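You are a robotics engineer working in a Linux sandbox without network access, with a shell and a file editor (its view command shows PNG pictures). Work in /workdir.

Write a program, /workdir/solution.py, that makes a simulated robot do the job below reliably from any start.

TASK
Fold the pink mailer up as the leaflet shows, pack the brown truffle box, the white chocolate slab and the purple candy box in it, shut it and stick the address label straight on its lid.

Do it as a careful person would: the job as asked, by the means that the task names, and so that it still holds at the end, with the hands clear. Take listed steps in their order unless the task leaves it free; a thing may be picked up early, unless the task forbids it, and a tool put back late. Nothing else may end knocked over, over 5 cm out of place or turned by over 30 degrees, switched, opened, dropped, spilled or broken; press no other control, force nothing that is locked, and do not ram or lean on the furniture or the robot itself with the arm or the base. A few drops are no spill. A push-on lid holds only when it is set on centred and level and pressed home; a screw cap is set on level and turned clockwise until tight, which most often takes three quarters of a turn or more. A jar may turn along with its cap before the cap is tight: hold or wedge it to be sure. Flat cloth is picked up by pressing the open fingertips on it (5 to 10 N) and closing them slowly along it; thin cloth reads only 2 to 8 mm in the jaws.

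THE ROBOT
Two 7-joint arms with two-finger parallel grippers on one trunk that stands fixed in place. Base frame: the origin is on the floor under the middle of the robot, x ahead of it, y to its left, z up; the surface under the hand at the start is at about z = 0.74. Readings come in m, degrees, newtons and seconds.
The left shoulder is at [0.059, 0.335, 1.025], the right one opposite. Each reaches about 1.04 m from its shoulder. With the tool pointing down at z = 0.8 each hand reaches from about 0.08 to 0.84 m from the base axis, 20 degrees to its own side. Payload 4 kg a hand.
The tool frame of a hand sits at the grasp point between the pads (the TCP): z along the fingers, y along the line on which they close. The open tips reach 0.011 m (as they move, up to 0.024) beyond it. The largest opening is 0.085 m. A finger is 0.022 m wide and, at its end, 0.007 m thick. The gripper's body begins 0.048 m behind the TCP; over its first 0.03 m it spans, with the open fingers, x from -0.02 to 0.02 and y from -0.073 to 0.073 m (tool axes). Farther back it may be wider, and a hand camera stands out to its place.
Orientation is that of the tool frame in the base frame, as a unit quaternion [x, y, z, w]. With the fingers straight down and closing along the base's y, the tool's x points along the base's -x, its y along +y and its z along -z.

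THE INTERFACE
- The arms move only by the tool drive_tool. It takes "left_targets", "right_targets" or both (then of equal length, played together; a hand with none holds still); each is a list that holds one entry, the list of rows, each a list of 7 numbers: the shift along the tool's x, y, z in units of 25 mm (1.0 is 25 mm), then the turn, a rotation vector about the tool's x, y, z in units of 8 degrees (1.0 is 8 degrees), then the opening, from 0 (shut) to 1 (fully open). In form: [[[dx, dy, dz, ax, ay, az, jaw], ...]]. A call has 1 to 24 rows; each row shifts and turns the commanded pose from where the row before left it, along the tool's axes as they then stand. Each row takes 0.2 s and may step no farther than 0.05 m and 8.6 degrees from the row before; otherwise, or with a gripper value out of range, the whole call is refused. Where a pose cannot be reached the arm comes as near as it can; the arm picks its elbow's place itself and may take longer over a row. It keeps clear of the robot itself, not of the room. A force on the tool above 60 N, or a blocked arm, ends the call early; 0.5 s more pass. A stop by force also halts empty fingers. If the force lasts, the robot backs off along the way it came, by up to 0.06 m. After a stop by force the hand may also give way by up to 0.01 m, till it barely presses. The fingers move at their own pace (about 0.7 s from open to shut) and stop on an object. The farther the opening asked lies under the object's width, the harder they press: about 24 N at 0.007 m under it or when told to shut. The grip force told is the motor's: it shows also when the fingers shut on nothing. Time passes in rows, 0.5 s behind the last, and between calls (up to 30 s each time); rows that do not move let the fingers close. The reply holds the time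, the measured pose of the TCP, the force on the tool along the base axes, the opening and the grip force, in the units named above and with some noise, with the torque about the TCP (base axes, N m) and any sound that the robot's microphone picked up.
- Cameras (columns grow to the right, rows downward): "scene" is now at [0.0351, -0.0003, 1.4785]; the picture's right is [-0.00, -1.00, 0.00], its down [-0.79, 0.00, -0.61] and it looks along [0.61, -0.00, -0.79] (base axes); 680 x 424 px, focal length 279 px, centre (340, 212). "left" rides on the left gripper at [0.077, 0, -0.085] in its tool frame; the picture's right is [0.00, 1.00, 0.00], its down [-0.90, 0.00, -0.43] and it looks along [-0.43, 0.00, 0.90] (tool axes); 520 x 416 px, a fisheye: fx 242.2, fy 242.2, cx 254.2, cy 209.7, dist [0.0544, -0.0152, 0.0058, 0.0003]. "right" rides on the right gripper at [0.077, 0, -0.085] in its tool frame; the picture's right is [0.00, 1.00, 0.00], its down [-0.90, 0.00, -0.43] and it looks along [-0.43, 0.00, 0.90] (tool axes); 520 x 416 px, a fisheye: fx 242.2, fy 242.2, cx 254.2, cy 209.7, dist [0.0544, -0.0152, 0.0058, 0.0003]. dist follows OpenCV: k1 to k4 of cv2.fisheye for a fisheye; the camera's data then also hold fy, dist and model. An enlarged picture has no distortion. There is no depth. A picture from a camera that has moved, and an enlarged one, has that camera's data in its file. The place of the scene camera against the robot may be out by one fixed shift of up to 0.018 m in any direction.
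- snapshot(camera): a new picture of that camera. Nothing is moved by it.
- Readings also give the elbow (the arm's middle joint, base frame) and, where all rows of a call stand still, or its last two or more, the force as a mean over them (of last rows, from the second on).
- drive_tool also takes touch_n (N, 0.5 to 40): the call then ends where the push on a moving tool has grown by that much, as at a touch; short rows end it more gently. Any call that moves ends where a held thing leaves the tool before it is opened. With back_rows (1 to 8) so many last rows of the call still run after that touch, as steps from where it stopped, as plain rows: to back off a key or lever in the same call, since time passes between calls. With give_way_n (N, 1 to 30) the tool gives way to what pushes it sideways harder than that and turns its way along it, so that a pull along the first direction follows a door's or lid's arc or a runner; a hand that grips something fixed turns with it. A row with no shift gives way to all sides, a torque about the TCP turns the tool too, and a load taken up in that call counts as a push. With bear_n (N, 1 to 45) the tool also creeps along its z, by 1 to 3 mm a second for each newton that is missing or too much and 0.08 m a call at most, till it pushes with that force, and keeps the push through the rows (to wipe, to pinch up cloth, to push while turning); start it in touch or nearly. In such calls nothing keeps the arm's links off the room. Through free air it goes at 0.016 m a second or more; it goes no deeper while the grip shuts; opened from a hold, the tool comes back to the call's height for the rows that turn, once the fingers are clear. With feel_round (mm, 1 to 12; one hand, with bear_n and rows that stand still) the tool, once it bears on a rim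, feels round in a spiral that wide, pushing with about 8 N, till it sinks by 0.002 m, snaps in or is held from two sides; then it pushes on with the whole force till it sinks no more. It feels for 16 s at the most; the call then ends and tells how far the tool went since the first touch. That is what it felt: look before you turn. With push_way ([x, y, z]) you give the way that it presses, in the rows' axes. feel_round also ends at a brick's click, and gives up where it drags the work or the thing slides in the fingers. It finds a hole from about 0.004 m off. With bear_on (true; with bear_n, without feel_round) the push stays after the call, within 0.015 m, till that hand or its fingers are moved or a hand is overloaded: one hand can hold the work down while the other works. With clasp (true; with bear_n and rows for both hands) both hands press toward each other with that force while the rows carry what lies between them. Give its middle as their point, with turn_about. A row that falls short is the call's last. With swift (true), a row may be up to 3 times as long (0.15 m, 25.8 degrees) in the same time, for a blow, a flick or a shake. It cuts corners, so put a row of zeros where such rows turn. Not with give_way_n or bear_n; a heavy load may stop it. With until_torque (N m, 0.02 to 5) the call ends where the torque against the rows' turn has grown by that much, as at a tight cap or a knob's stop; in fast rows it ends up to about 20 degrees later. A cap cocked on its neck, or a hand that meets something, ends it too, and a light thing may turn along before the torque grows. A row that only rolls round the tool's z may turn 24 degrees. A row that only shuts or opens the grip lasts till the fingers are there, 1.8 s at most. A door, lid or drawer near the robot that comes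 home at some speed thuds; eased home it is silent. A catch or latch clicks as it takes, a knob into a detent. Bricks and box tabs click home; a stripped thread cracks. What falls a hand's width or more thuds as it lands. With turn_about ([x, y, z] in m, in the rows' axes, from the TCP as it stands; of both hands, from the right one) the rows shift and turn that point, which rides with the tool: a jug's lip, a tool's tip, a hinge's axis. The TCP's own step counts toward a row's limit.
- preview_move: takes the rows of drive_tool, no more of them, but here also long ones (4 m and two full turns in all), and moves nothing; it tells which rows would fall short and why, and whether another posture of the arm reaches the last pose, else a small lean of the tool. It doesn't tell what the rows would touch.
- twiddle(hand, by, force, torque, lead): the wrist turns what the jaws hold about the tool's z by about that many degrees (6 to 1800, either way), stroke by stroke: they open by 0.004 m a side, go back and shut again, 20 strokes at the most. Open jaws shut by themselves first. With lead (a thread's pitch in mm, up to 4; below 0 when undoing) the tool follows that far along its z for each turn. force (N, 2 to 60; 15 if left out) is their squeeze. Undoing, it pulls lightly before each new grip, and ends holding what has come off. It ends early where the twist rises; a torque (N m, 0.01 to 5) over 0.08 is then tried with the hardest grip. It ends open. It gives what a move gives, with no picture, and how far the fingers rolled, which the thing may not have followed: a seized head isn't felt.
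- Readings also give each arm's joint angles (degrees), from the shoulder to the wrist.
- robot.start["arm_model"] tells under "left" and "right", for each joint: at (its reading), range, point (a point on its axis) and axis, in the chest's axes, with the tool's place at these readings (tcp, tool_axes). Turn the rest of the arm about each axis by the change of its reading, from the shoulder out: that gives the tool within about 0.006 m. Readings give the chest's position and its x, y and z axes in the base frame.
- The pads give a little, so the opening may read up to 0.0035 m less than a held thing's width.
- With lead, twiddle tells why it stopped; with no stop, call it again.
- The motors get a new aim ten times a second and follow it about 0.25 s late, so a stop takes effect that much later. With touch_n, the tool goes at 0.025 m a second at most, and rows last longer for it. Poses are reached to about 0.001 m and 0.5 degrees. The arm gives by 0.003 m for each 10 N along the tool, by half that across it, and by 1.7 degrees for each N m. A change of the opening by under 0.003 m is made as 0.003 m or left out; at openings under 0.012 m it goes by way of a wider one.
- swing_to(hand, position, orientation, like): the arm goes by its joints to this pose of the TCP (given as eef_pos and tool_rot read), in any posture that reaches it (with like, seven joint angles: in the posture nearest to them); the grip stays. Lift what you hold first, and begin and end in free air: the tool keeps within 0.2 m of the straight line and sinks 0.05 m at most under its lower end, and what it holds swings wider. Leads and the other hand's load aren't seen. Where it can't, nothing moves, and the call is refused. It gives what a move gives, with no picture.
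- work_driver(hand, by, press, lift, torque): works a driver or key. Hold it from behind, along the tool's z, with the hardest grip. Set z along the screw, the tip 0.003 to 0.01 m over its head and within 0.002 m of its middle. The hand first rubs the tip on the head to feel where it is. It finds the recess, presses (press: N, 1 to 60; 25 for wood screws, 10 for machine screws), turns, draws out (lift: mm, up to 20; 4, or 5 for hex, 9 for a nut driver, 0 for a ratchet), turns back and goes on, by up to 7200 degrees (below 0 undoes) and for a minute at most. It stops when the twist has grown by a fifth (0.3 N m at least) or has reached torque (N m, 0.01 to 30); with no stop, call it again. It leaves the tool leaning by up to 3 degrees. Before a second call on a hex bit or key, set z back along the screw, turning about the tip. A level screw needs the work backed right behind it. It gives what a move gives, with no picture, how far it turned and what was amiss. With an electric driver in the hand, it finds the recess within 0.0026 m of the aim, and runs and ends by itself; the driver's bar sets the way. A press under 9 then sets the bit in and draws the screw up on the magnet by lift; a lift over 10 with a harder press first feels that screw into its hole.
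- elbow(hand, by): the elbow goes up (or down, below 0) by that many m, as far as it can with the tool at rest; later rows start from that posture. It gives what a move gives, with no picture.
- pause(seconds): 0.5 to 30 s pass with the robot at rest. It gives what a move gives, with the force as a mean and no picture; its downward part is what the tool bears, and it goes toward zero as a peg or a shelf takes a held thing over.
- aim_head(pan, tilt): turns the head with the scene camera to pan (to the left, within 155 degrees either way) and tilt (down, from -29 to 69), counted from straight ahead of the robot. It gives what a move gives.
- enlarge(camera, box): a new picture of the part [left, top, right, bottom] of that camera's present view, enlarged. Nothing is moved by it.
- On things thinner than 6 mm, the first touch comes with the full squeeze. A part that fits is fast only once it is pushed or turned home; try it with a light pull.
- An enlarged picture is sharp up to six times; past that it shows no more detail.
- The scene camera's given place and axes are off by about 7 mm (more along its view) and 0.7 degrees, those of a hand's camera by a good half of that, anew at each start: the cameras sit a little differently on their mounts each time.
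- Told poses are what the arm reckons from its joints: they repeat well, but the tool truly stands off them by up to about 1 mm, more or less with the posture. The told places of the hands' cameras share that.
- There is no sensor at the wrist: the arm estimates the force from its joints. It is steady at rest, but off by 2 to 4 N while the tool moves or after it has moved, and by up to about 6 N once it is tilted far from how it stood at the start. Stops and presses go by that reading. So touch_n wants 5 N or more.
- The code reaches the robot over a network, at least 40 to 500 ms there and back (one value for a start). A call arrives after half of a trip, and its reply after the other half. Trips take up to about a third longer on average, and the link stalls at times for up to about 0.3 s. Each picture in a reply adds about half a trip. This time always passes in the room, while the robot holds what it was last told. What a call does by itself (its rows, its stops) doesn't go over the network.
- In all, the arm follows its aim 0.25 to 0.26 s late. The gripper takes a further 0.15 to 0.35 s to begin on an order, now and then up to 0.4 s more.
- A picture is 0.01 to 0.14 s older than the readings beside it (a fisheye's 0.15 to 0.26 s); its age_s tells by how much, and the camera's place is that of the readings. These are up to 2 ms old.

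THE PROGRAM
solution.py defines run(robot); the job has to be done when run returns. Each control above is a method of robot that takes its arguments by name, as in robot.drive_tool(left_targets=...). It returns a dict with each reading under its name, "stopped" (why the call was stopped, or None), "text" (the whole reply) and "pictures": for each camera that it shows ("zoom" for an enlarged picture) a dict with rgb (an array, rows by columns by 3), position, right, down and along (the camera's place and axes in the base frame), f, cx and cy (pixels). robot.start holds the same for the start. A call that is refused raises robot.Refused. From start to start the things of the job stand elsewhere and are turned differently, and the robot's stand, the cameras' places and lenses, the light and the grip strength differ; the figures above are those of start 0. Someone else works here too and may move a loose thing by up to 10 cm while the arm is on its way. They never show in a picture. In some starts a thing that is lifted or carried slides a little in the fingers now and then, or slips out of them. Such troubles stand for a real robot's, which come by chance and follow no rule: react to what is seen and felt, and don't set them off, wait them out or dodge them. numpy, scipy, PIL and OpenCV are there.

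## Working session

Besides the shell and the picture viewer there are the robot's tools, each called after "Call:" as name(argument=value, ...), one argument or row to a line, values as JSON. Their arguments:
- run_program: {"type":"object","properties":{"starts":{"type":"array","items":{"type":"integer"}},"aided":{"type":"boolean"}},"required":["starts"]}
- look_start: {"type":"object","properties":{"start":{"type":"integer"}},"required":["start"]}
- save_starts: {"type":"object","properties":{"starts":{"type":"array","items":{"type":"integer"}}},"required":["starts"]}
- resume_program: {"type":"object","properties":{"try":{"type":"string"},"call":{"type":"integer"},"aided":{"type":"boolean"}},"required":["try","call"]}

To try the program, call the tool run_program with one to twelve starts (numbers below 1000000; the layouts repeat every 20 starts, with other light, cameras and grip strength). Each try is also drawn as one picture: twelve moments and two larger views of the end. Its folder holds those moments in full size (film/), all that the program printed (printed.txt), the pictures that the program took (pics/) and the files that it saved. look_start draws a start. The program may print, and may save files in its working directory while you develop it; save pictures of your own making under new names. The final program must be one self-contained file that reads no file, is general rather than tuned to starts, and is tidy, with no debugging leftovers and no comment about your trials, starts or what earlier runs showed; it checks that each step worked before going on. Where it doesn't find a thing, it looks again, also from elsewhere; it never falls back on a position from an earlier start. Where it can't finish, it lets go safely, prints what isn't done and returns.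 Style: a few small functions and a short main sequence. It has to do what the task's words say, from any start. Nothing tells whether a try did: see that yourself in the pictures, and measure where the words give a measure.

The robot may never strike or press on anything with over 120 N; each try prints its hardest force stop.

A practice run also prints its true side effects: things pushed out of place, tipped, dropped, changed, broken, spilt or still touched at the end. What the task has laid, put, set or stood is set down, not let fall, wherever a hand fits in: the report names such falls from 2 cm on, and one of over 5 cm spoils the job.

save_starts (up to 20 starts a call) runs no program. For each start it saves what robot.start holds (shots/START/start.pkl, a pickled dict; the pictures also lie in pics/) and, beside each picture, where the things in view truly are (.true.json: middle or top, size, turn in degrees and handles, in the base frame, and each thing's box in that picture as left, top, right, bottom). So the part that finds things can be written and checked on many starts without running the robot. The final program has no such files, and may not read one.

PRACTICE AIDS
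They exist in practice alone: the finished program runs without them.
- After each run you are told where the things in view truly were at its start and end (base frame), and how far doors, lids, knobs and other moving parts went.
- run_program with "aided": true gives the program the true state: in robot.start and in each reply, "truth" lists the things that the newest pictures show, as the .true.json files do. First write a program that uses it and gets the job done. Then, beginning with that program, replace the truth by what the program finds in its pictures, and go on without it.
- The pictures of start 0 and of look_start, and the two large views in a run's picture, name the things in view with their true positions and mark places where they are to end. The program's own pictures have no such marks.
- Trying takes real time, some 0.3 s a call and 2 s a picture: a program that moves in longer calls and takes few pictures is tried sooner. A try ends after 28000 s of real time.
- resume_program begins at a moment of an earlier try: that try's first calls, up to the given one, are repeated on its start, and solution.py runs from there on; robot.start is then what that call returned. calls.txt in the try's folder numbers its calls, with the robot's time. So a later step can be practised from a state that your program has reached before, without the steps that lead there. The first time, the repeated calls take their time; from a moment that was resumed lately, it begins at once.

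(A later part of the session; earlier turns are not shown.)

Call:
run_program(
  starts=[11,7,19,0,4],
  aided=true,
)

```text
start 11: the program ran to its end; ended at 148 s after 50 calls; force stops 0; side effects: gift mailer front is still touched; picture: runs/035_start11/film.png
truly, at the start (base frame, m): pink mailer middle [0.426, -0.143, 0.749], turned -50.0 degrees; brown truffle box middle [0.445, 0.264, 0.757], turned 51.0 degrees; pink mailer inside top [0.429, -0.14, 0.751], turned -50.0 degrees; white chocolate slab middle [0.294, 0.257, 0.756], turned -83.0 degrees; purple candy box middle [0.598, 0.162, 0.757], turned 147.0 degrees; address label middle [0.413, -0.44, 0.824], turned -90.0 degrees; pink mailer right outer wall middle [0.506, -0.239, 0.749], turned to 0.0 degrees (shut 90.0, open 0.0); pink mailer right back ear middle [0.566, -0.176, 0.749], turned to 0.0 degrees (shut 90.0, open 0.0); pink mailer right wall top middle [0.528, -0.266, 0.749], turned to -0.0 degrees (shut 90.0, open 0.0); pink mailer right inner wall middle [0.55, -0.292, 0.749], turned to -0.0 degrees (shut 90.0, open 0.0); parcel board middle [0.46, -0.12, 0.744], turned -90.0 degrees; pink mailer back wall middle [0.494, -0.086, 0.749], turned to -0.0 degrees (shut 90.0, open 0.0); pink mailer right front ear middle [0.433, -0.287, 0.749], turned to -0.0 degrees (shut 90.0, open 0.0); pink mailer front wall middle [0.359, -0.199, 0.749], turned to 0.0 degrees (shut 90.0, open 0.0); pink mailer right lid wing middle [0.628, -0.112, 0.749], turned to 0.0 degrees (shut 90.0, open 0.0); pink mailer lid middle [0.56, -0.031, 0.749], turned to 0.0 degrees (shut 90.0, open 0.0)
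truly, at the end (base frame, m): pink mailer middle [0.456, -0.13, 0.749], turned -84.0 degrees; brown truffle box middle [0.445, 0.264, 0.757], turned 51.0 degrees; pink mailer inside top [0.46, -0.13, 0.751], turned -84.0 degrees; white chocolate slab middle [0.294, 0.257, 0.756], turned -83.0 degrees; purple candy box middle [0.598, 0.162, 0.757], turned 147.0 degrees; address label middle [0.413, -0.44, 0.823], turned -90.0 degrees; pink mailer left inner wall middle [0.445, -0.026, 0.821], turned to 46.7 degrees (shut 90.0, open 0.0); pink mailer right front ear middle [0.411, -0.25, 0.78], turned to 0.0 degrees (shut 90.0, open 0.0); pink mailer front wall middle [0.399, -0.136, 0.781], turned to 88.4 degrees (shut 90.0, open 0.0); pink mailer left lid wing middle [0.499, -0.02, 0.868], turned to 0.0 degrees (shut 90.0, open 0.0); pink mailer left wall top middle [0.442, 0.001, 0.802], turned to 51.2 degrees (shut 90.0, open 0.0); pink mailer left front ear middle [0.414, -0.043, 0.78], turned to 87.8 degrees (shut 90.0, open 0.0); pink mailer left outer wall middle [0.444, -0.018, 0.774], turned to 51.4 degrees (shut 90.0, open 0.0); pink mailer right outer wall middle [0.469, -0.254, 0.75], turned to 0.3 degrees (shut 90.0, open 0.0); pink mailer left back ear middle [0.477, -0.036, 0.779], turned to 87.3 degrees (shut 90.0, open 0.0); parcel board middle [0.46, -0.12, 0.744], turned -90.0 degrees
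truly, parts that move: pink mailer right outer wall turns from 90 (shut) to 0 (open) degrees: 0 at the start, 0 to 0.3 on the way, 0.3 at the end; pink mailer right back ear turns from 90 (shut) to 0 (open) degrees: 0 at the start, -39.2 to 0 on the way, -39.2 at the end; pink mailer right wall top turns from 90 (shut) to 0 (open) degrees: -0 at the start, -0 to -0 on the way, 0 at the end; pink mailer right inner wall turns from 90 (shut) to 0 (open) degrees: -0 at the start, -0 to -0 on the way, -0 at the end; pink mailer back wall turns from 90 (shut) to 0 (open) degrees: -0 at the start, -0 to 162.4 on the way, 91 at the end; pink mailer right front ear turns from 90 (shut) to 0 (open) degrees: -0 at the start, -0 to -0 on the way, 0 at the end; pink mailer front wall turns from 90 (shut) to 0 (open) degrees: 0 at the start, 0 to 88.4 on the way, 88.4 at the end; pink mailer right lid wing turns from 90 (shut) to 0 (open) degrees: 0 at the start, 0 to 0 on the way, 0 at the end
variant peak 180
variant squeeze (-3, 0.004)
FAILED a side wall did not lock

start 7: the program ran to its end; ended at 180 s after 50 calls; force stops 0; side effects: gift mailer front is still touched; picture: runs/035_start7/film.png
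truly, at the start (base frame, m): pink mailer middle [0.415, -0.02, 0.749], turned -90.0 degrees; brown truffle box middle [0.345, 0.344, 0.757], turned -25.0 degrees; pink mailer inside top [0.419, -0.02, 0.751], turned -90.0 degrees; white chocolate slab middle [0.477, 0.354, 0.756], turned 89.0 degrees; purple candy box middle [0.488, 0.261, 0.757], turned -34.0 degrees; address label middle [0.463, -0.34, 0.824], turned -90.0 degrees; pink mailer right back ear middle [0.502, -0.135, 0.749], turned to 0.0 degrees (shut 90.0, open 0.0); pink mailer right lid wing middle [0.59, -0.125, 0.749], turned to 0.0 degrees (shut 90.0, open 0.0); pink mailer right outer wall middle [0.415, -0.145, 0.749], turned to 0.0 degrees (shut 90.0, open 0.0); pink mailer right wall top middle [0.415, -0.18, 0.749], turned to -0.0 degrees (shut 90.0, open 0.0); pink mailer back wall middle [0.503, -0.02, 0.749], turned to -0.0 degrees (shut 90.0, open 0.0); parcel board middle [0.51, -0.02, 0.744], turned -90.0 degrees; pink mailer right inner wall middle [0.415, -0.214, 0.749], turned to -0.0 degrees (shut 90.0, open 0.0); pink mailer lid middle [0.589, -0.02, 0.749], turned to 0.0 degrees (shut 90.0, open 0.0); label feeder middle [0.521, -0.34, 0.785], turned -90.0 degrees; pink mailer left inner wall middle [0.415, 0.174, 0.749], turned to -0.0 degrees (shut 90.0, open 0.0)
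truly, at the end (base frame, m): pink mailer middle [0.452, -0.043, 0.749], turned -84.0 degrees; brown truffle box middle [0.345, 0.344, 0.757], turned -25.0 degrees; pink mailer inside top [0.456, -0.042, 0.751], turned -84.0 degrees; white chocolate slab middle [0.477, 0.354, 0.756], turned 89.0 degrees; purple candy box middle [0.488, 0.261, 0.757], turned -34.0 degrees; address label middle [0.463, -0.34, 0.823], turned -90.0 degrees; pink mailer left inner wall middle [0.442, 0.064, 0.82], turned to 72.8 degrees (shut 90.0, open 0.0); pink mailer front wall middle [0.396, -0.048, 0.781], turned to 89.3 degrees (shut 90.0, open 0.0); pink mailer right front ear middle [0.407, -0.163, 0.78], turned to -0.1 degrees (shut 90.0, open 0.0); pink mailer left wall top middle [0.439, 0.09, 0.802], turned to 27.8 degrees (shut 90.0, open 0.0); pink mailer left lid wing middle [0.509, 0.069, 0.867], turned to 6.4 degrees (shut 90.0, open 0.0); pink mailer left front ear middle [0.412, 0.044, 0.78], turned to 88.6 degrees (shut 90.0, open 0.0); pink mailer left outer wall middle [0.441, 0.07, 0.774], turned to 51.2 degrees (shut 90.0, open 0.0); pink mailer right outer wall middle [0.465, -0.167, 0.75], turned to 0.7 degrees (shut 90.0, open 0.0); pink mailer lid middle [0.522, -0.036, 0.867], turned to -0.9 degrees (shut 90.0, open 0.0); pink mailer right wall top middle [0.468, -0.202, 0.75], turned to 0.8 degrees (shut 90.0, open 0.0)
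truly, parts that move: pink mailer right back ear turns from 90 (shut) to 0 (open) degrees: 0 at the start, -40.4 to 0.2 on the way, -40.3 at the end; pink mailer right lid wing turns from 90 (shut) to 0 (open) degrees: 0 at the start, 0 to 0.2 on the way, 0.2 at the end; pink mailer right outer wall turns from 90 (shut) to 0 (open) degrees: 0 at the start, 0 to 0.8 on the way, 0.7 at the end; pink mailer right wall top turns from 90 (shut) to 0 (open) degrees: -0 at the start, -0 to 1.3 on the way, 0.8 at the end; pink mailer back wall turns from 90 (shut) to 0 (open) degrees: -0 at the start, -0 to 162.6 on the way, 84.1 at the end; pink mailer right inner wall turns from 90 (shut) to 0 (open) degrees: -0 at the start, -0 to -0 on the way, -0 at the end; pink mailer lid turns from 90 (shut) to 0 (open) degrees: 0 at the start, -1.2 to 6.1 on the way, -0.9 at the end; pink mailer left inner wall turns from 90 (shut) to 0 (open) degrees: -0 at the start, -0 to 133.1 on the way, 72.8 at the end
variant peak 180
variant squeeze (-3, 0.0)
FAILED a side wall did not lock

start 19: the program ran to its end; ended at 41 s after 18 calls; force stops 0; side effects: gift mailer left roll is still touched; picture: runs/035_start19/film.png
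truly, at the start (base frame, m): pink mailer middle [0.589, -0.028, 0.749], turned -150.0 degrees; brown truffle box middle [0.62, 0.182, 0.757], turned -171.0 degrees; pink mailer inside top [0.591, -0.031, 0.751], turned -150.0 degrees; white chocolate slab middle [0.416, 0.208, 0.756], turned 63.0 degrees; purple candy box middle [0.716, 0.26, 0.757], turned 149.0 degrees; address label middle [0.563, -0.44, 0.824], turned -90.0 degrees; pink mailer right inner wall middle [0.42, -0.123, 0.749], turned to -0.0 degrees (shut 90.0, open 0.0); pink mailer right wall top middle [0.45, -0.107, 0.749], turned to -0.0 degrees (shut 90.0, open 0.0); pink mailer right outer wall middle [0.48, -0.089, 0.749], turned to 0.0 degrees (shut 90.0, open 0.0); pink mailer right back ear middle [0.532, -0.16, 0.749], turned to 0.0 degrees (shut 90.0, open 0.0); pink mailer front wall middle [0.546, 0.049, 0.749], turned to 0.0 degrees (shut 90.0, open 0.0); pink mailer left front ear middle [0.646, 0.104, 0.749], turned to -0.0 degrees (shut 90.0, open 0.0); pink mailer right front ear middle [0.446, -0.009, 0.749], turned to -0.0 degrees (shut 90.0, open 0.0); pink mailer right lid wing middle [0.584, -0.232, 0.749], turned to 0.0 degrees (shut 90.0, open 0.0); parcel board middle [0.61, -0.12, 0.744], turned -90.0 degrees; pink mailer back wall middle [0.632, -0.104, 0.749], turned to -0.0 degrees (shut 90.0, open 0.0)
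truly, at the end (base frame, m): pink mailer middle [0.545, -0.148, 0.75], turned -31.0 degrees; brown truffle box middle [0.62, 0.182, 0.757], turned -171.0 degrees; pink mailer inside top [0.547, -0.145, 0.751], turned -31.0 degrees; white chocolate slab middle [0.416, 0.208, 0.756], turned 63.0 degrees; purple candy box middle [0.716, 0.26, 0.757], turned 149.0 degrees; address label middle [0.563, -0.44, 0.824], turned -90.0 degrees; pink mailer left wall top middle [0.407, -0.067, 0.749], turned to 0.4 degrees (shut 90.0, open 0.0); pink mailer left inner wall middle [0.378, -0.049, 0.75], turned to 0.0 degrees (shut 90.0, open 0.0); pink mailer left outer wall middle [0.437, -0.084, 0.749], turned to -0.1 degrees (shut 90.0, open 0.0); pink mailer tuck flap middle [0.676, 0.073, 0.75], turned to 0.1 degrees (shut 90.0, open 0.0); pink mailer left front ear middle [0.409, -0.152, 0.775], turned to 0.0 degrees (shut 90.0, open 0.0); pink mailer lid middle [0.634, 0.002, 0.75], turned to -0.1 degrees (shut 90.0, open 0.0); pink mailer left lid wing middle [0.544, 0.056, 0.75], turned to 0.3 degrees (shut 90.0, open 0.0); pink mailer left back ear middle [0.49, -0.015, 0.75], turned to 0.7 degrees (shut 90.0, open 0.0); pink mailer front wall middle [0.507, -0.211, 0.776], turned to 57.6 degrees (shut 90.0, open 0.0); pink mailer right lid wing middle [0.725, -0.052, 0.75], turned to 0.1 degrees (shut 90.0, open 0.0)
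truly, parts that move: pink mailer right inner wall turns from 90 (shut) to 0 (open) degrees: -0 at the start, -0 to -0 on the way, -0 at the end; pink mailer right wall top turns from 90 (shut) to 0 (open) degrees: -0 at the start, -0 to -0 on the way, -0 at the end; pink mailer right outer wall turns from 90 (shut) to 0 (open) degrees: 0 at the start, 0 to 0.1 on the way, 0 at the end; pink mailer right back ear turns from 90 (shut) to 0 (open) degrees: 0 at the start, 0 to 0 on the way, 0 at the end; pink mailer front wall turns from 90 (shut) to 0 (open) degrees: 0 at the start, 0 to 103.5 on the way, 57.6 at the end; pink mailer left front ear turns from 90 (shut) to 0 (open) degrees: -0 at the start, -0 to -0 on the way, 0 at the end; pink mailer right front ear turns from 90 (shut) to 0 (open) degrees: -0 at the start, -0 to -0 on the way, -0 at the end; pink mailer right lid wing turns from 90 (shut) to 0 (open) degrees: 0 at the start, 0 to 0.1 on the way, 0.1 at the end
FAILED no hold on the flap

start 0: the program ran to its end; ended at 148 s after 50 calls; force stops 0; side effects: gift mailer front is still touched; picture: runs/035_start0/film.png
truly, at the start (base frame, m): pink mailer middle [0.515, -0.07, 0.749], turned -90.0 degrees; brown truffle box middle [0.516, 0.278, 0.757], turned -104.0 degrees; pink mailer inside top [0.519, -0.07, 0.751], turned -90.0 degrees; white chocolate slab middle [0.74, 0.191, 0.756], turned -23.0 degrees; purple candy box middle [0.744, 0.277, 0.757], turned 39.0 degrees; address label middle [0.563, -0.39, 0.824], turned -90.0 degrees; pink mailer front wall middle [0.427, -0.07, 0.749], turned to 0.0 degrees (shut 90.0, open 0.0); pink mailer left inner wall middle [0.515, 0.124, 0.749], turned to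 -0.0 degrees (shut 90.0, open 0.0); pink mailer right front ear middle [0.428, -0.185, 0.749], turned to -0.0 degrees (shut 90.0, open 0.0); pink mailer right outer wall middle [0.515, -0.195, 0.749], turned to 0.0 degrees (shut 90.0, open 0.0); pink mailer left wall top middle [0.515, 0.09, 0.749], turned to -0.0 degrees (shut 90.0, open 0.0); pink mailer right wall top middle [0.515, -0.23, 0.749], turned to -0.0 degrees (shut 90.0, open 0.0); pink mailer left outer wall middle [0.515, 0.055, 0.749], turned to 0.0 degrees (shut 90.0, open 0.0); pink mailer right inner wall middle [0.515, -0.264, 0.749], turned to -0.0 degrees (shut 90.0, open 0.0); pink mailer left front ear middle [0.428, 0.045, 0.749], turned to -0.0 degrees (shut 90.0, open 0.0); pink mailer back wall middle [0.603, -0.07, 0.749], turned to -0.0 degrees (shut 90.0, open 0.0)
truly, at the end (base frame, m): pink mailer middle [0.502, -0.092, 0.749], turned -84.0 degrees; brown truffle box middle [0.516, 0.278, 0.757], turned -104.0 degrees; pink mailer inside top [0.506, -0.092, 0.751], turned -84.0 degrees; white chocolate slab middle [0.74, 0.191, 0.756], turned -23.0 degrees; purple candy box middle [0.744, 0.277, 0.757], turned 39.0 degrees; address label middle [0.563, -0.39, 0.823], turned -90.0 degrees; pink mailer left inner wall middle [0.491, 0.014, 0.824], turned to 38.4 degrees (shut 90.0, open 0.0); pink mailer front wall middle [0.445, -0.098, 0.781], turned to 89.2 degrees (shut 90.0, open 0.0); pink mailer right front ear middle [0.457, -0.212, 0.78], turned to 0.0 degrees (shut 90.0, open 0.0); pink mailer left lid wing middle [0.552, 0.019, 0.868], turned to 0.1 degrees (shut 90.0, open 0.0); pink mailer left wall top middle [0.488, 0.039, 0.802], turned to 52.7 degrees (shut 90.0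, open 0.0); pink mailer left front ear middle [0.461, -0.004, 0.78], turned to 86.4 degrees (shut 90.0, open 0.0); pink mailer left outer wall middle [0.49, 0.02, 0.774], turned to 51.4 degrees (shut 90.0, open 0.0); pink mailer right outer wall middle [0.514, -0.217, 0.75], turned to 0.4 degrees (shut 90.0, open 0.0); pink mailer left back ear middle [0.525, 0.003, 0.781], turned to 85.1 degrees (shut 90.0, open 0.0); pink mailer lid middle [0.562, -0.086, 0.867], turned to -0.1 degrees (shut 90.0, open 0.0)
truly, parts that move: pink mailer front wall turns from 90 (shut) to 0 (open) degrees: 0 at the start, 0 to 89.4 on the way, 89.2 at the end; pink mailer left inner wall turns from 90 (shut) to 0 (open) degrees: -0 at the start, -0 to 67.8 on the way, 38.4 at the end; pink mailer right front ear turns from 90 (shut) to 0 (open) degrees: -0 at the start, -0 to -0 on the way, 0 at the end; pink mailer right outer wall turns from 90 (shut) to 0 (open) degrees: 0 at the start, 0 to 0.4 on the way, 0.4 at the end; pink mailer left wall top turns from 90 (shut) to 0 (open) degrees: -0 at the start, -0.3 to 99.1 on the way, 52.7 at the end; pink mailer right wall top turns from 90 (shut) to 0 (open) degrees: -0 at the start, -0 to -0 on the way, -0 at the end; pink mailer left outer wall turns from 90 (shut) to 0 (open) degrees: 0 at the start, -3.8 to 90.4 on the way, 51.4 at the end; pink mailer right inner wall turns from 90 (shut) to 0 (open) degrees: -0 at the start, -0 to -0 on the way, -0 at the end
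variant peak 170
variant squeeze (-3, 0.004)
FAILED a side wall did not lock

start 4: the program ran to its end; ended at 232 s after 75 calls; force stops 0; side effects: none; picture: runs/035_start4/film.png
truly, at the start (base frame, m): pink mailer middle [0.465, -0.02, 0.749], turned -90.0 degrees; brown truffle box middle [0.53, 0.318, 0.757], turned -133.0 degrees; pink mailer inside top [0.469, -0.02, 0.751], turned -90.0 degrees; white chocolate slab middle [0.688, 0.226, 0.756], turned 98.0 degrees; purple candy box middle [0.64, 0.358, 0.757], turned 137.0 degrees; address label middle [0.513, -0.34, 0.824], turned -90.0 degrees; pink mailer right back ear middle [0.552, -0.135, 0.749], turned to 0.0 degrees (shut 90.0, open 0.0); pink mailer right outer wall middle [0.465, -0.145, 0.749], turned to 0.0 degrees (shut 90.0, open 0.0); pink mailer right wall top middle [0.465, -0.18, 0.749], turned to -0.0 degrees (shut 90.0, open 0.0); pink mailer right inner wall middle [0.465, -0.214, 0.749], turned to -0.0 degrees (shut 90.0, open 0.0); pink mailer right lid wing middle [0.64, -0.125, 0.749], turned to 0.0 degrees (shut 90.0, open 0.0); pink mailer back wall middle [0.553, -0.02, 0.749], turned to -0.0 degrees (shut 90.0, open 0.0); label feeder middle [0.571, -0.34, 0.785], turned -90.0 degrees; pink mailer right front ear middle [0.378, -0.135, 0.749], turned to -0.0 degrees (shut 90.0, open 0.0); parcel board middle [0.56, -0.02, 0.744], turned -90.0 degrees; pink mailer lid middle [0.639, -0.02, 0.749], turned to 0.0 degrees (shut 90.0, open 0.0)
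truly, at the end (base frame, m): pink mailer middle [0.452, 0.069, 0.75], turned -96.0 degrees; brown truffle box middle [0.531, 0.318, 0.757], turned -133.0 degrees; pink mailer inside top [0.456, 0.069, 0.751], turned -96.0 degrees; white chocolate slab middle [0.689, 0.226, 0.756], turned 98.0 degrees; purple candy box middle [0.641, 0.358, 0.757], turned 137.0 degrees; address label middle [0.514, -0.34, 0.823], turned -90.0 degrees; label feeder middle [0.572, -0.34, 0.785], turned -90.0 degrees; pink mailer left lid wing middle [0.534, 0.166, 0.867], turned to 0.1 degrees (shut 90.0, open 0.0); pink mailer left wall top middle [0.462, 0.158, 0.813], turned to 75.7 degrees (shut 90.0, open 0.0); pink mailer left outer wall middle [0.463, 0.162, 0.781], turned to 89.9 degrees (shut 90.0, open 0.0); pink mailer left back ear middle [0.497, 0.155, 0.782], turned to 89.5 degrees (shut 90.0, open 0.0); pink mailer left inner wall middle [0.462, 0.155, 0.783], turned to 103.4 degrees (shut 90.0, open 0.0); pink mailer left front ear middle [0.427, 0.163, 0.783], turned to 89.5 degrees (shut 90.0, open 0.0); pink mailer tuck flap middle [0.527, 0.061, 0.949], turned to 11.8 degrees (shut 90.0, open 0.0); red checked napkin middle [0.743, 0.513, 0.76], its own corners [[0.638, 0.537, 0.741], [0.693, 0.462, 0.741], [0.704, 0.434, 0.741], [0.854, 0.583, 0.741]], 26% lying open; pink t-shirt middle [0.716, -0.579, 0.772], its own corners (two of the hem, then the upper outer ends) [[0.721, -0.658, 0.741], [0.712, -0.586, 0.741], [0.814, -0.529, 0.741], [0.639, -0.633, 0.741]], the middle of its top edge [0.738, -0.495, 0.745], 20% lying open
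truly, parts that move: pink mailer right back ear turns from 90 (shut) to 0 (open) degrees: 0 at the start, -40.1 to 0.2 on the way, -40 at the end; pink mailer right outer wall turns from 90 (shut) to 0 (open) degrees: 0 at the start, -0.1 to 91.3 on the way, 89.7 at the end; pink mailer right wall top turns from 90 (shut) to 0 (open) degrees: -0 at the start, -0 to 83 on the way, 72.5 at the end; pink mailer right inner wall turns from 90 (shut) to 0 (open) degrees: -0 at the start, -0 to 109.9 on the way, 106.6 at the end; pink mailer right lid wing turns from 90 (shut) to 0 (open) degrees: 0 at the start, 0 to 0.2 on the way, 0.2 at the end; pink mailer back wall turns from 90 (shut) to 0 (open) degrees: -0 at the start, -0.1 to 162.5 on the way, 84.6 at the end; pink mailer right front ear turns from 90 (shut) to 0 (open) degrees: -0 at the start, -0 to 156.4 on the way, 89.5 at the end; pink mailer lid turns from 90 (shut) to 0 (open) degrees: 0 at the start, -1.1 to 6 on the way, -0.2 at the end
variant peak 180
variant squeeze (0, 0.004)
variant squeeze (0, 0.004)
```

```bash
cd /workdir; tail -n +8 runs/035_start4/log.txt | cut -c1-200 | sed 's/tilt0//; s/ \+/ /g'; for s in 11 7 0; do echo "== $s"; grep -E "^(peak|held|rest |before|carried|nudged|eared|outer|over|down|squeeze|drag|locked|NOTE)" runs/035_start$s/log.txt | cut -c1-200 | sed 's/tilt0//; s/ \+/ /g'; done; tail -3 runs/035_start19/log.txt
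```

```text
pinch t50 l 244,48,23 F-5,2,4 w3.2 r -16,151,6 F-2,2,38 w0.0 | d-2,-1,2 y0 FW=56 TF=44
swing t55 l 28,47,198 F-1,1,-1 w3.2 r -15,150,7 F-1,1,38 w0.0 | d-1,-1,3 y0 BW=94 FW=56 L=6
rest1 t61 l 227,46,97 F-4,4,4 w0.0 r -15,150,7 F0,0,37 w0.0 | d-1,-2,2 y0 FW=56 TF=12
peak t66 l 16,46,29 F18,11,32 w0.0 r -15,150,7 F-0,-1,37 w0.0 | d-2,-2,1 y-1 BW=146 FW=56 LBE=-17
held t72 l 9,46,16 F7,7,26 w0.0 r -15,149,7 F-1,-2,36 w0.0 | d-2,-3,1 y-1 BW=162 FW=49 LBE=-78
rest t76 l 138,47,81 F-3,3,2 w0.0 r -15,149,7 F-1,-1,37 w0.0 | d-2,-3,2 y-1 BW=95 LBE=-40 TF=12
before t84 r -92,-64,72 F-1,1,1 w40.0 | d0,0,1 y0 BW=95 FW=49 RBE=-40
pinch t88 r -74,-47,35 F2,-1,1 w3.2 | d-1,-2,2 y0 BW=91 FW=64 RBE=-40
way [(0.537, -0.065, 78), (0.45, -0.04, 6)]
carried t92 r -26,152,39 F-2,0,19 w3.2 | d25,100,1 y-83 BW=86 FW=89 RBE=-40
ear t99 l 35,56,18 F-2,0,2 w0.0 | d-2,-6,1 y-3 BW=82 FW=90 LBE=153
eared t106 l -100,171,34 F-3,-1,1 w0.0 | d-2,-5,1 y-3 BW=82 FW=90 RBE=-40
ear t110 l -29,59,18 F0,-2,1 w0.0 | d-2,-5,1 y-3 BW=82 FW=90 LBE=80 LFE=156
eared t114 l -1,171,39 F-1,-3,1 w0.0 | d-2,-5,1 y-3 BW=82 FW=90 LBE=80 LFE=87
nudged t119 l 84,76,44 F-3,-5,2 w0.0 r -60,-46,38 F-3,-5,19 w3.2 | d-2,-4,1 y-2 BW=92 FW=90 LBE=80
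lift t127 l -20,181,45 F-2,14,13 w52.8 r -56,-45,38 F-2,-5,17 w3.2 | d0,0,2 y1 BW=92 FW=90 LBE=80 LFE=87 LIW=38 LWT=6
pinch t131 l -21,183,26 F-3,-9,2 w3.2 r -56,-43,38 F-1,-0,15 w3.2 | d0,1,1 y1 BW=91 FW=90 LBE=80 LFE=87 LIW=35 LWT=10
up t137 l -20,133,90 F-2,-2,3 w29.9 | d0,2,1 y0 BW=85 FW=90 LBE=84 LFE=87 LIW=15 LOW=56
outer t145 l -20,122,66 F-1,-2,-0 w49.9 | d1,2,1 y1 BW=84 FW=90 LBE=89 LFE=89 LIW=19 LOW=89 LWT=3
over t148 l -21,73,51 F-3,-1,3 w50.8 | d1,2,1 y1 BW=84 FW=90 LBE=90 LFE=90 LIW=35 LOW=90 LWT=64
down t151 l -20,87,24 F0,3,7 w20.0 | d0,2,1 y1 BW=85 FW=90 LBE=89 LFE=89 LIW=79 LOW=89 LWT=87
squeeze t153 l -20,92,23 F0,1,8 w9.6 | d1,2,1 y1 BW=85 FW=90 LBE=90 LFE=90 LIW=110 LOW=90 LWT=70
drag t155 l -20,92,23 F-3,5,24 w9.6 | d1,2,1 y1 BW=85 FW=90 LBE=90 LFE=90 LIW=110 LOW=90 LWT=70
locked t158 l -20,89,100 F0,-2,1 w30.4 | d0,2,1 y1 FW=90 LBE=90 LFE=90 LIW=107 LOW=90 LWT=72
astride t162 l -25,90,25 F-1,0,0 w9.3 r -56,-44,36 F0,-1,13 w2.9 | d0,0,1 y0 BW=85 FW=90 LBE=90 LFE=90 LIW=108 LOW=90 LWT=73
way [(0.449, 0.012, 0), (0.45, 0.07, -6)]
carried t169 l 7,204,25 F-6,-3,19 w9.3 r -31,-200,140 F-1,1,0 w0.0 | d13,110,2 y-12 BW=85 FW=83 LBE=90 LFE=90 LIW=108 LOW=90 LWT=72
ear t175 r 35,-56,20 F1,1,-1 w0.0 | d1,0,2 y0 BW=85 FW=83 LBE=90 LFE=90 LIW=108 LOW=90 LWT=73 RBE=-40
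eared t182 r -102,-171,36 F1,-1,-2 w0.0 | d1,1,2 y0 FW=83 LBE=90 LFE=90 LIW=107 LOW=90 LWT=73
ear t185 r -31,-60,20 F0,0,0 w0.0 | d1,1,2 y0 FW=83 LBE=90 LFE=90 LIW=107 LOW=90 LWT=73 RBE=-40 RFE=156
eared t190 r -2,-171,40 F-0,-0,0 w0.0 | d1,1,2 y0 FW=83 LBE=90 LFE=90 LIW=107 LOW=90 LWT=73 RFE=87
lift t196 l -25,93,25 F-2,-0,17 w9.3 r -23,-178,45 F-3,-12,9 w52.5 | d1,2,1 y0 FW=83 LBE=90 LFE=90 LIW=107 LOW=90 LWT=73 RFE=87 RIW=37 RWT=9
pinch t200 l -25,93,25 F-3,-1,19 w9.3 r -23,-181,27 F1,11,-0 w3.2 | d1,2,1 y0 FW=83 LBE=90 LFE=90 LIW=107 LOW=90 LWT=74 RFE=87 RIW=35 RWT=10
up t206 r -22,-134,91 F-0,0,-3 w29.9 | d1,2,2 y0 FW=83 LBE=90 LFE=90 LIW=106 LOW=90 LWT=74 RFE=87 RIW=16 ROW=52
outer t213 r -22,-122,68 F0,1,-1 w49.9 | d1,2,2 y0 tilt1 FW=83 LBE=90 LFE=90 LIW=105 LOW=90 LWT=75 RFE=89 RIW=17 ROW=86 RWT=4
over t216 r -23,-72,52 F0,1,3 w49.6 | d1,2,1 y0 FW=83 LBE=90 LFE=90 LIW=105 LOW=90 LWT=75 RFE=99 RIW=34 ROW=91 RWT=64
down t218 r -22,-85,25 F0,3,0 w22.0 | d1,2,1 y0 FW=83 LBE=90 LFE=90 LIW=105 LOW=90 LWT=75 RFE=89 RIW=84 ROW=89 RWT=83
squeeze t220 r -22,-88,25 F-2,2,6 w9.6 | d1,2,1 y0 FW=83 LBE=90 LFE=90 LIW=104 LOW=90 LWT=76 RFE=90 RIW=110 ROW=90 RWT=70
drag t222 r -22,-88,25 F-5,-2,22 w9.6 | d1,2,1 y0 FW=83 LBE=90 LFE=90 LIW=104 LOW=90 LWT=76 RFE=90 RIW=109 ROW=90 RWT=71
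locked t225 r -22,-90,102 F0,1,-1 w30.4 | d1,2,2 y0 LBE=90 LFE=90 LIW=104 LOW=90 LWT=76 RFE=90 RIW=107 ROW=90 RWT=72
end t231 | d0,0,2 y0 LBE=90 LFE=90 LIW=103 LOW=90 LWT=76 TF=12
== 11
peak t61 l 15,46,31 F18,9,27 w0.0 r -15,147,7 F-3,-3,46 w0.0 | d-1,-2,1 y-1 BW=146 FW=55 LBE=-17
held t67 l 7,46,17 F9,3,21 w0.0 r -15,147,7 F-4,-3,46 w0.0 | d-2,-2,1 y-1 BW=162 FW=49 LBE=-78
rest t70 l 137,47,83 F1,-1,-1 w0.0 r -15,147,7 F-4,-2,46 w0.0 | d-2,-2,2 y-1 BW=94 LBE=-39 TF=12
before t77 r -92,-66,73 F-1,-2,3 w40.0 | d0,0,2 y0 BW=94 FW=49 RBE=-39
carried t84 r -50,60,41 F-6,-5,29 w3.2 | d15,22,1 y-71 BW=88 FW=88 RBE=-39
eared t99 l -101,170,33 F-0,-1,1 w0.0 | d0,0,1 y0 BW=81 FW=88
eared t106 l -1,169,39 F0,-1,0 w0.0 | d0,0,1 y0 FW=88 LBE=86 LFE=88
nudged t111 l 84,76,43 F1,0,-1 w0.0 r -58,-48,41 F3,-5,28 w3.2 | d0,0,1 y0 BW=92 FW=88 LBE=86 LFE=88
outer t136 l -21,121,66 F1,-0,-0 w50.4 | d1,-0,1 y-1 FW=88 LBE=89 LFE=89 LIW=20 LOW=88 LWT=3
over t138 l -21,71,50 F0,3,4 w49.3 | d1,-0,1 y-1 FW=88 LBE=90 LFE=90 LIW=41 LOW=90 LWT=58
down t140 l -21,85,25 F2,2,6 w22.7 | d1,-0,1 y-1 FW=88 LBE=90 LFE=89 LIW=63 LOW=89 LWT=98
squeeze t142 l -21,85,25 F0,-1,8 w22.4 | d1,-0,1 y-1 FW=88 LBE=90 LFE=90 LIW=71 LOW=90 LWT=91
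drag t143 l -20,85,25 F-3,3,22 w22.1 | d1,-0,1 y-1 FW=88 LBE=90 LFE=90 LIW=73 LOW=90 LWT=90
locked t147 l -21,89,100 F1,-1,0 w30.4 | d1,-0,1 y-1 FW=88 LBE=87 LFE=88 LIW=47 LOW=51 LWT=51
== 7
peak t78 l 15,45,31 F23,5,30 w0.0 r -14,148,7 F-3,-1,36 w0.0 | d-1,-2,1 y-1 BW=146 FW=56 LBE=-17
held t84 l 8,45,17 F12,3,24 w0.0 r -15,147,7 F-4,-1,35 w0.0 | d-2,-3,1 y-1 BW=163 FW=49 LBE=-78
rest t88 l 136,44,82 F2,2,0 w0.0 r -15,147,7 F-4,-1,35 w0.0 | d-2,-3,2 y-1 BW=96 LBE=-40 TF=12
before t103 r -90,-65,74 F-3,-0,0 w40.0 | d0,1,1 y0 BW=95 FW=49 RBE=-40 TF=12
carried t111 r -5,122,42 F-6,-3,22 w3.2 | d39,61,1 y-93 BW=86 FW=88 RBE=-40
eared t127 l -100,171,35 F-1,1,0 w0.0 | d0,0,1 y0 BW=86 FW=88
eared t135 l -0,171,40 F-1,0,0 w0.0 | d0,0,1 y-1 FW=88 LBE=-41 LFE=89
nudged t140 l 84,77,46 F-2,3,-0 w0.0 r -59,-47,41 F4,-4,23 w3.2 | d-1,0,1 y-1 BW=99 FW=88 LBE=-120
outer t167 l -20,122,67 F-1,2,-0 w49.7 | d-1,-6,1 y-1 FW=89 LBE=-69 LFE=89 LIW=33 LLW=6 LOW=81
over t170 l -20,73,52 F-1,0,2 w50.0 | d-1,-6,1 y-1 BW=84 FW=89 LBE=-69 LFE=90 LIW=89 LLW=6 LOW=89 LWT=13
down t172 l -19,82,27 F-0,-3,5 w20.5 | d-1,-5,1 y-1 FW=89 LBE=-69 LFE=90 LIW=133 LLW=6 LOW=91 LWT=31
squeeze t174 l -20,86,24 F-1,-2,2 w9.7 | d-0,-4,1 y-1 FW=90 LBE=-69 LFE=90 LIW=124 LLW=6 LOW=90 LWT=56
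drag t175 l -20,86,24 F-2,-2,1 w9.7 | d-0,-4,1 y-1 FW=90 LBE=-69 LFE=90 LIW=123 LLW=6 LOW=90 LWT=56
locked t179 l -20,89,102 F-0,1,-0 w30.5 | d-1,-4,1 y0 FW=89 LFE=89 LIW=73 LLW=6 LOW=51 LWT=28
== 0
peak t61 l 17,44,29 F18,11,26 w0.0 r -14,149,7 F-6,-1,33 w0.0 | d-1,-1,1 y-1 BW=146 FW=56 LBE=-16
held t66 l 11,44,18 F7,3,9 w0.0 r -14,149,7 F-6,-1,34 w0.0 | d-2,-1,1 y-1 BW=160 FW=53 LBE=-70
rest t69 l 138,46,82 F1,-0,-2 w0.0 r -14,149,7 F-6,-1,34 w0.0 | d-2,-1,2 y-1 BW=92 FW=52 LBE=-33 TF=12
before t76 r -92,-65,73 F1,-1,-2 w40.0 | d0,0,2 y0 BW=92 FW=52 RBE=-33
carried t84 r -62,96,39 F-3,-1,17 w3.2 | d-1,55,1 y-73 BW=83 FW=89 RBE=-33
eared t97 l -98,170,35 F-1,1,-0 w0.0 | d0,0,1 y0 BW=80 FW=89 RBE=-33
eared t104 l 1,168,40 F-1,-0,-1 w0.0 | d0,0,1 y-1 FW=89 LBE=85 LFE=86
nudged t110 l 86,76,46 F2,3,-2 w0.0 r -57,-46,39 F0,-2,16 w3.2 | d0,0,1 y-1 BW=92 FW=89 LBE=85 LFE=86
outer t136 l -19,121,67 F-0,0,-0 w50.0 | d1,-1,1 y0 BW=88 FW=89 LBE=89 LFE=89 LIW=15 LOW=88
over t138 l -18,71,52 F-0,1,2 w48.9 | d1,-1,1 y0 BW=88 FW=89 LBE=90 LFE=90 LIW=32 LOW=90 LWT=64
down t140 l -18,82,28 F-1,-0,6 w21.9 | d1,-1,1 y0 BW=88 FW=89 LBE=90 LFE=90 LIW=60 LOW=90 LWT=99
squeeze t142 l -18,83,28 F-1,-4,7 w21.6 | d1,-1,1 y0 BW=88 FW=89 LBE=90 LFE=90 LIW=67 LOW=90 LWT=94
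drag t143 l -18,83,28 F-5,2,22 w21.6 | d1,-1,1 y0 BW=88 FW=89 LBE=90 LFE=90 LIW=68 LOW=90 LWT=93
locked t148 l -19,88,101 F-1,1,1 w29.7 | d1,-1,1 y0 FW=89 LBE=85 LFE=86 LIW=38 LOW=51 LWT=53
turned   t31 l 92,-173,95 F1,-1,-0 w30.1 | d81,-98,1 y120 tilt0 BW=-0 FW=58
lift     t38 l 251,44,41 F17,-3,3 w52.1 r -16,150,7 F-7,3,35 w0.0 | d-1,0,2 y-1 tilt0 FW=58 L=10 TF=13
pinch    t41 l 248,46,21 F-1,-1,-0 w0.0 r -15,150,7 F-6,2,34 w0.0 | d-1,-1,2 y-1 tilt0 FW=58
```

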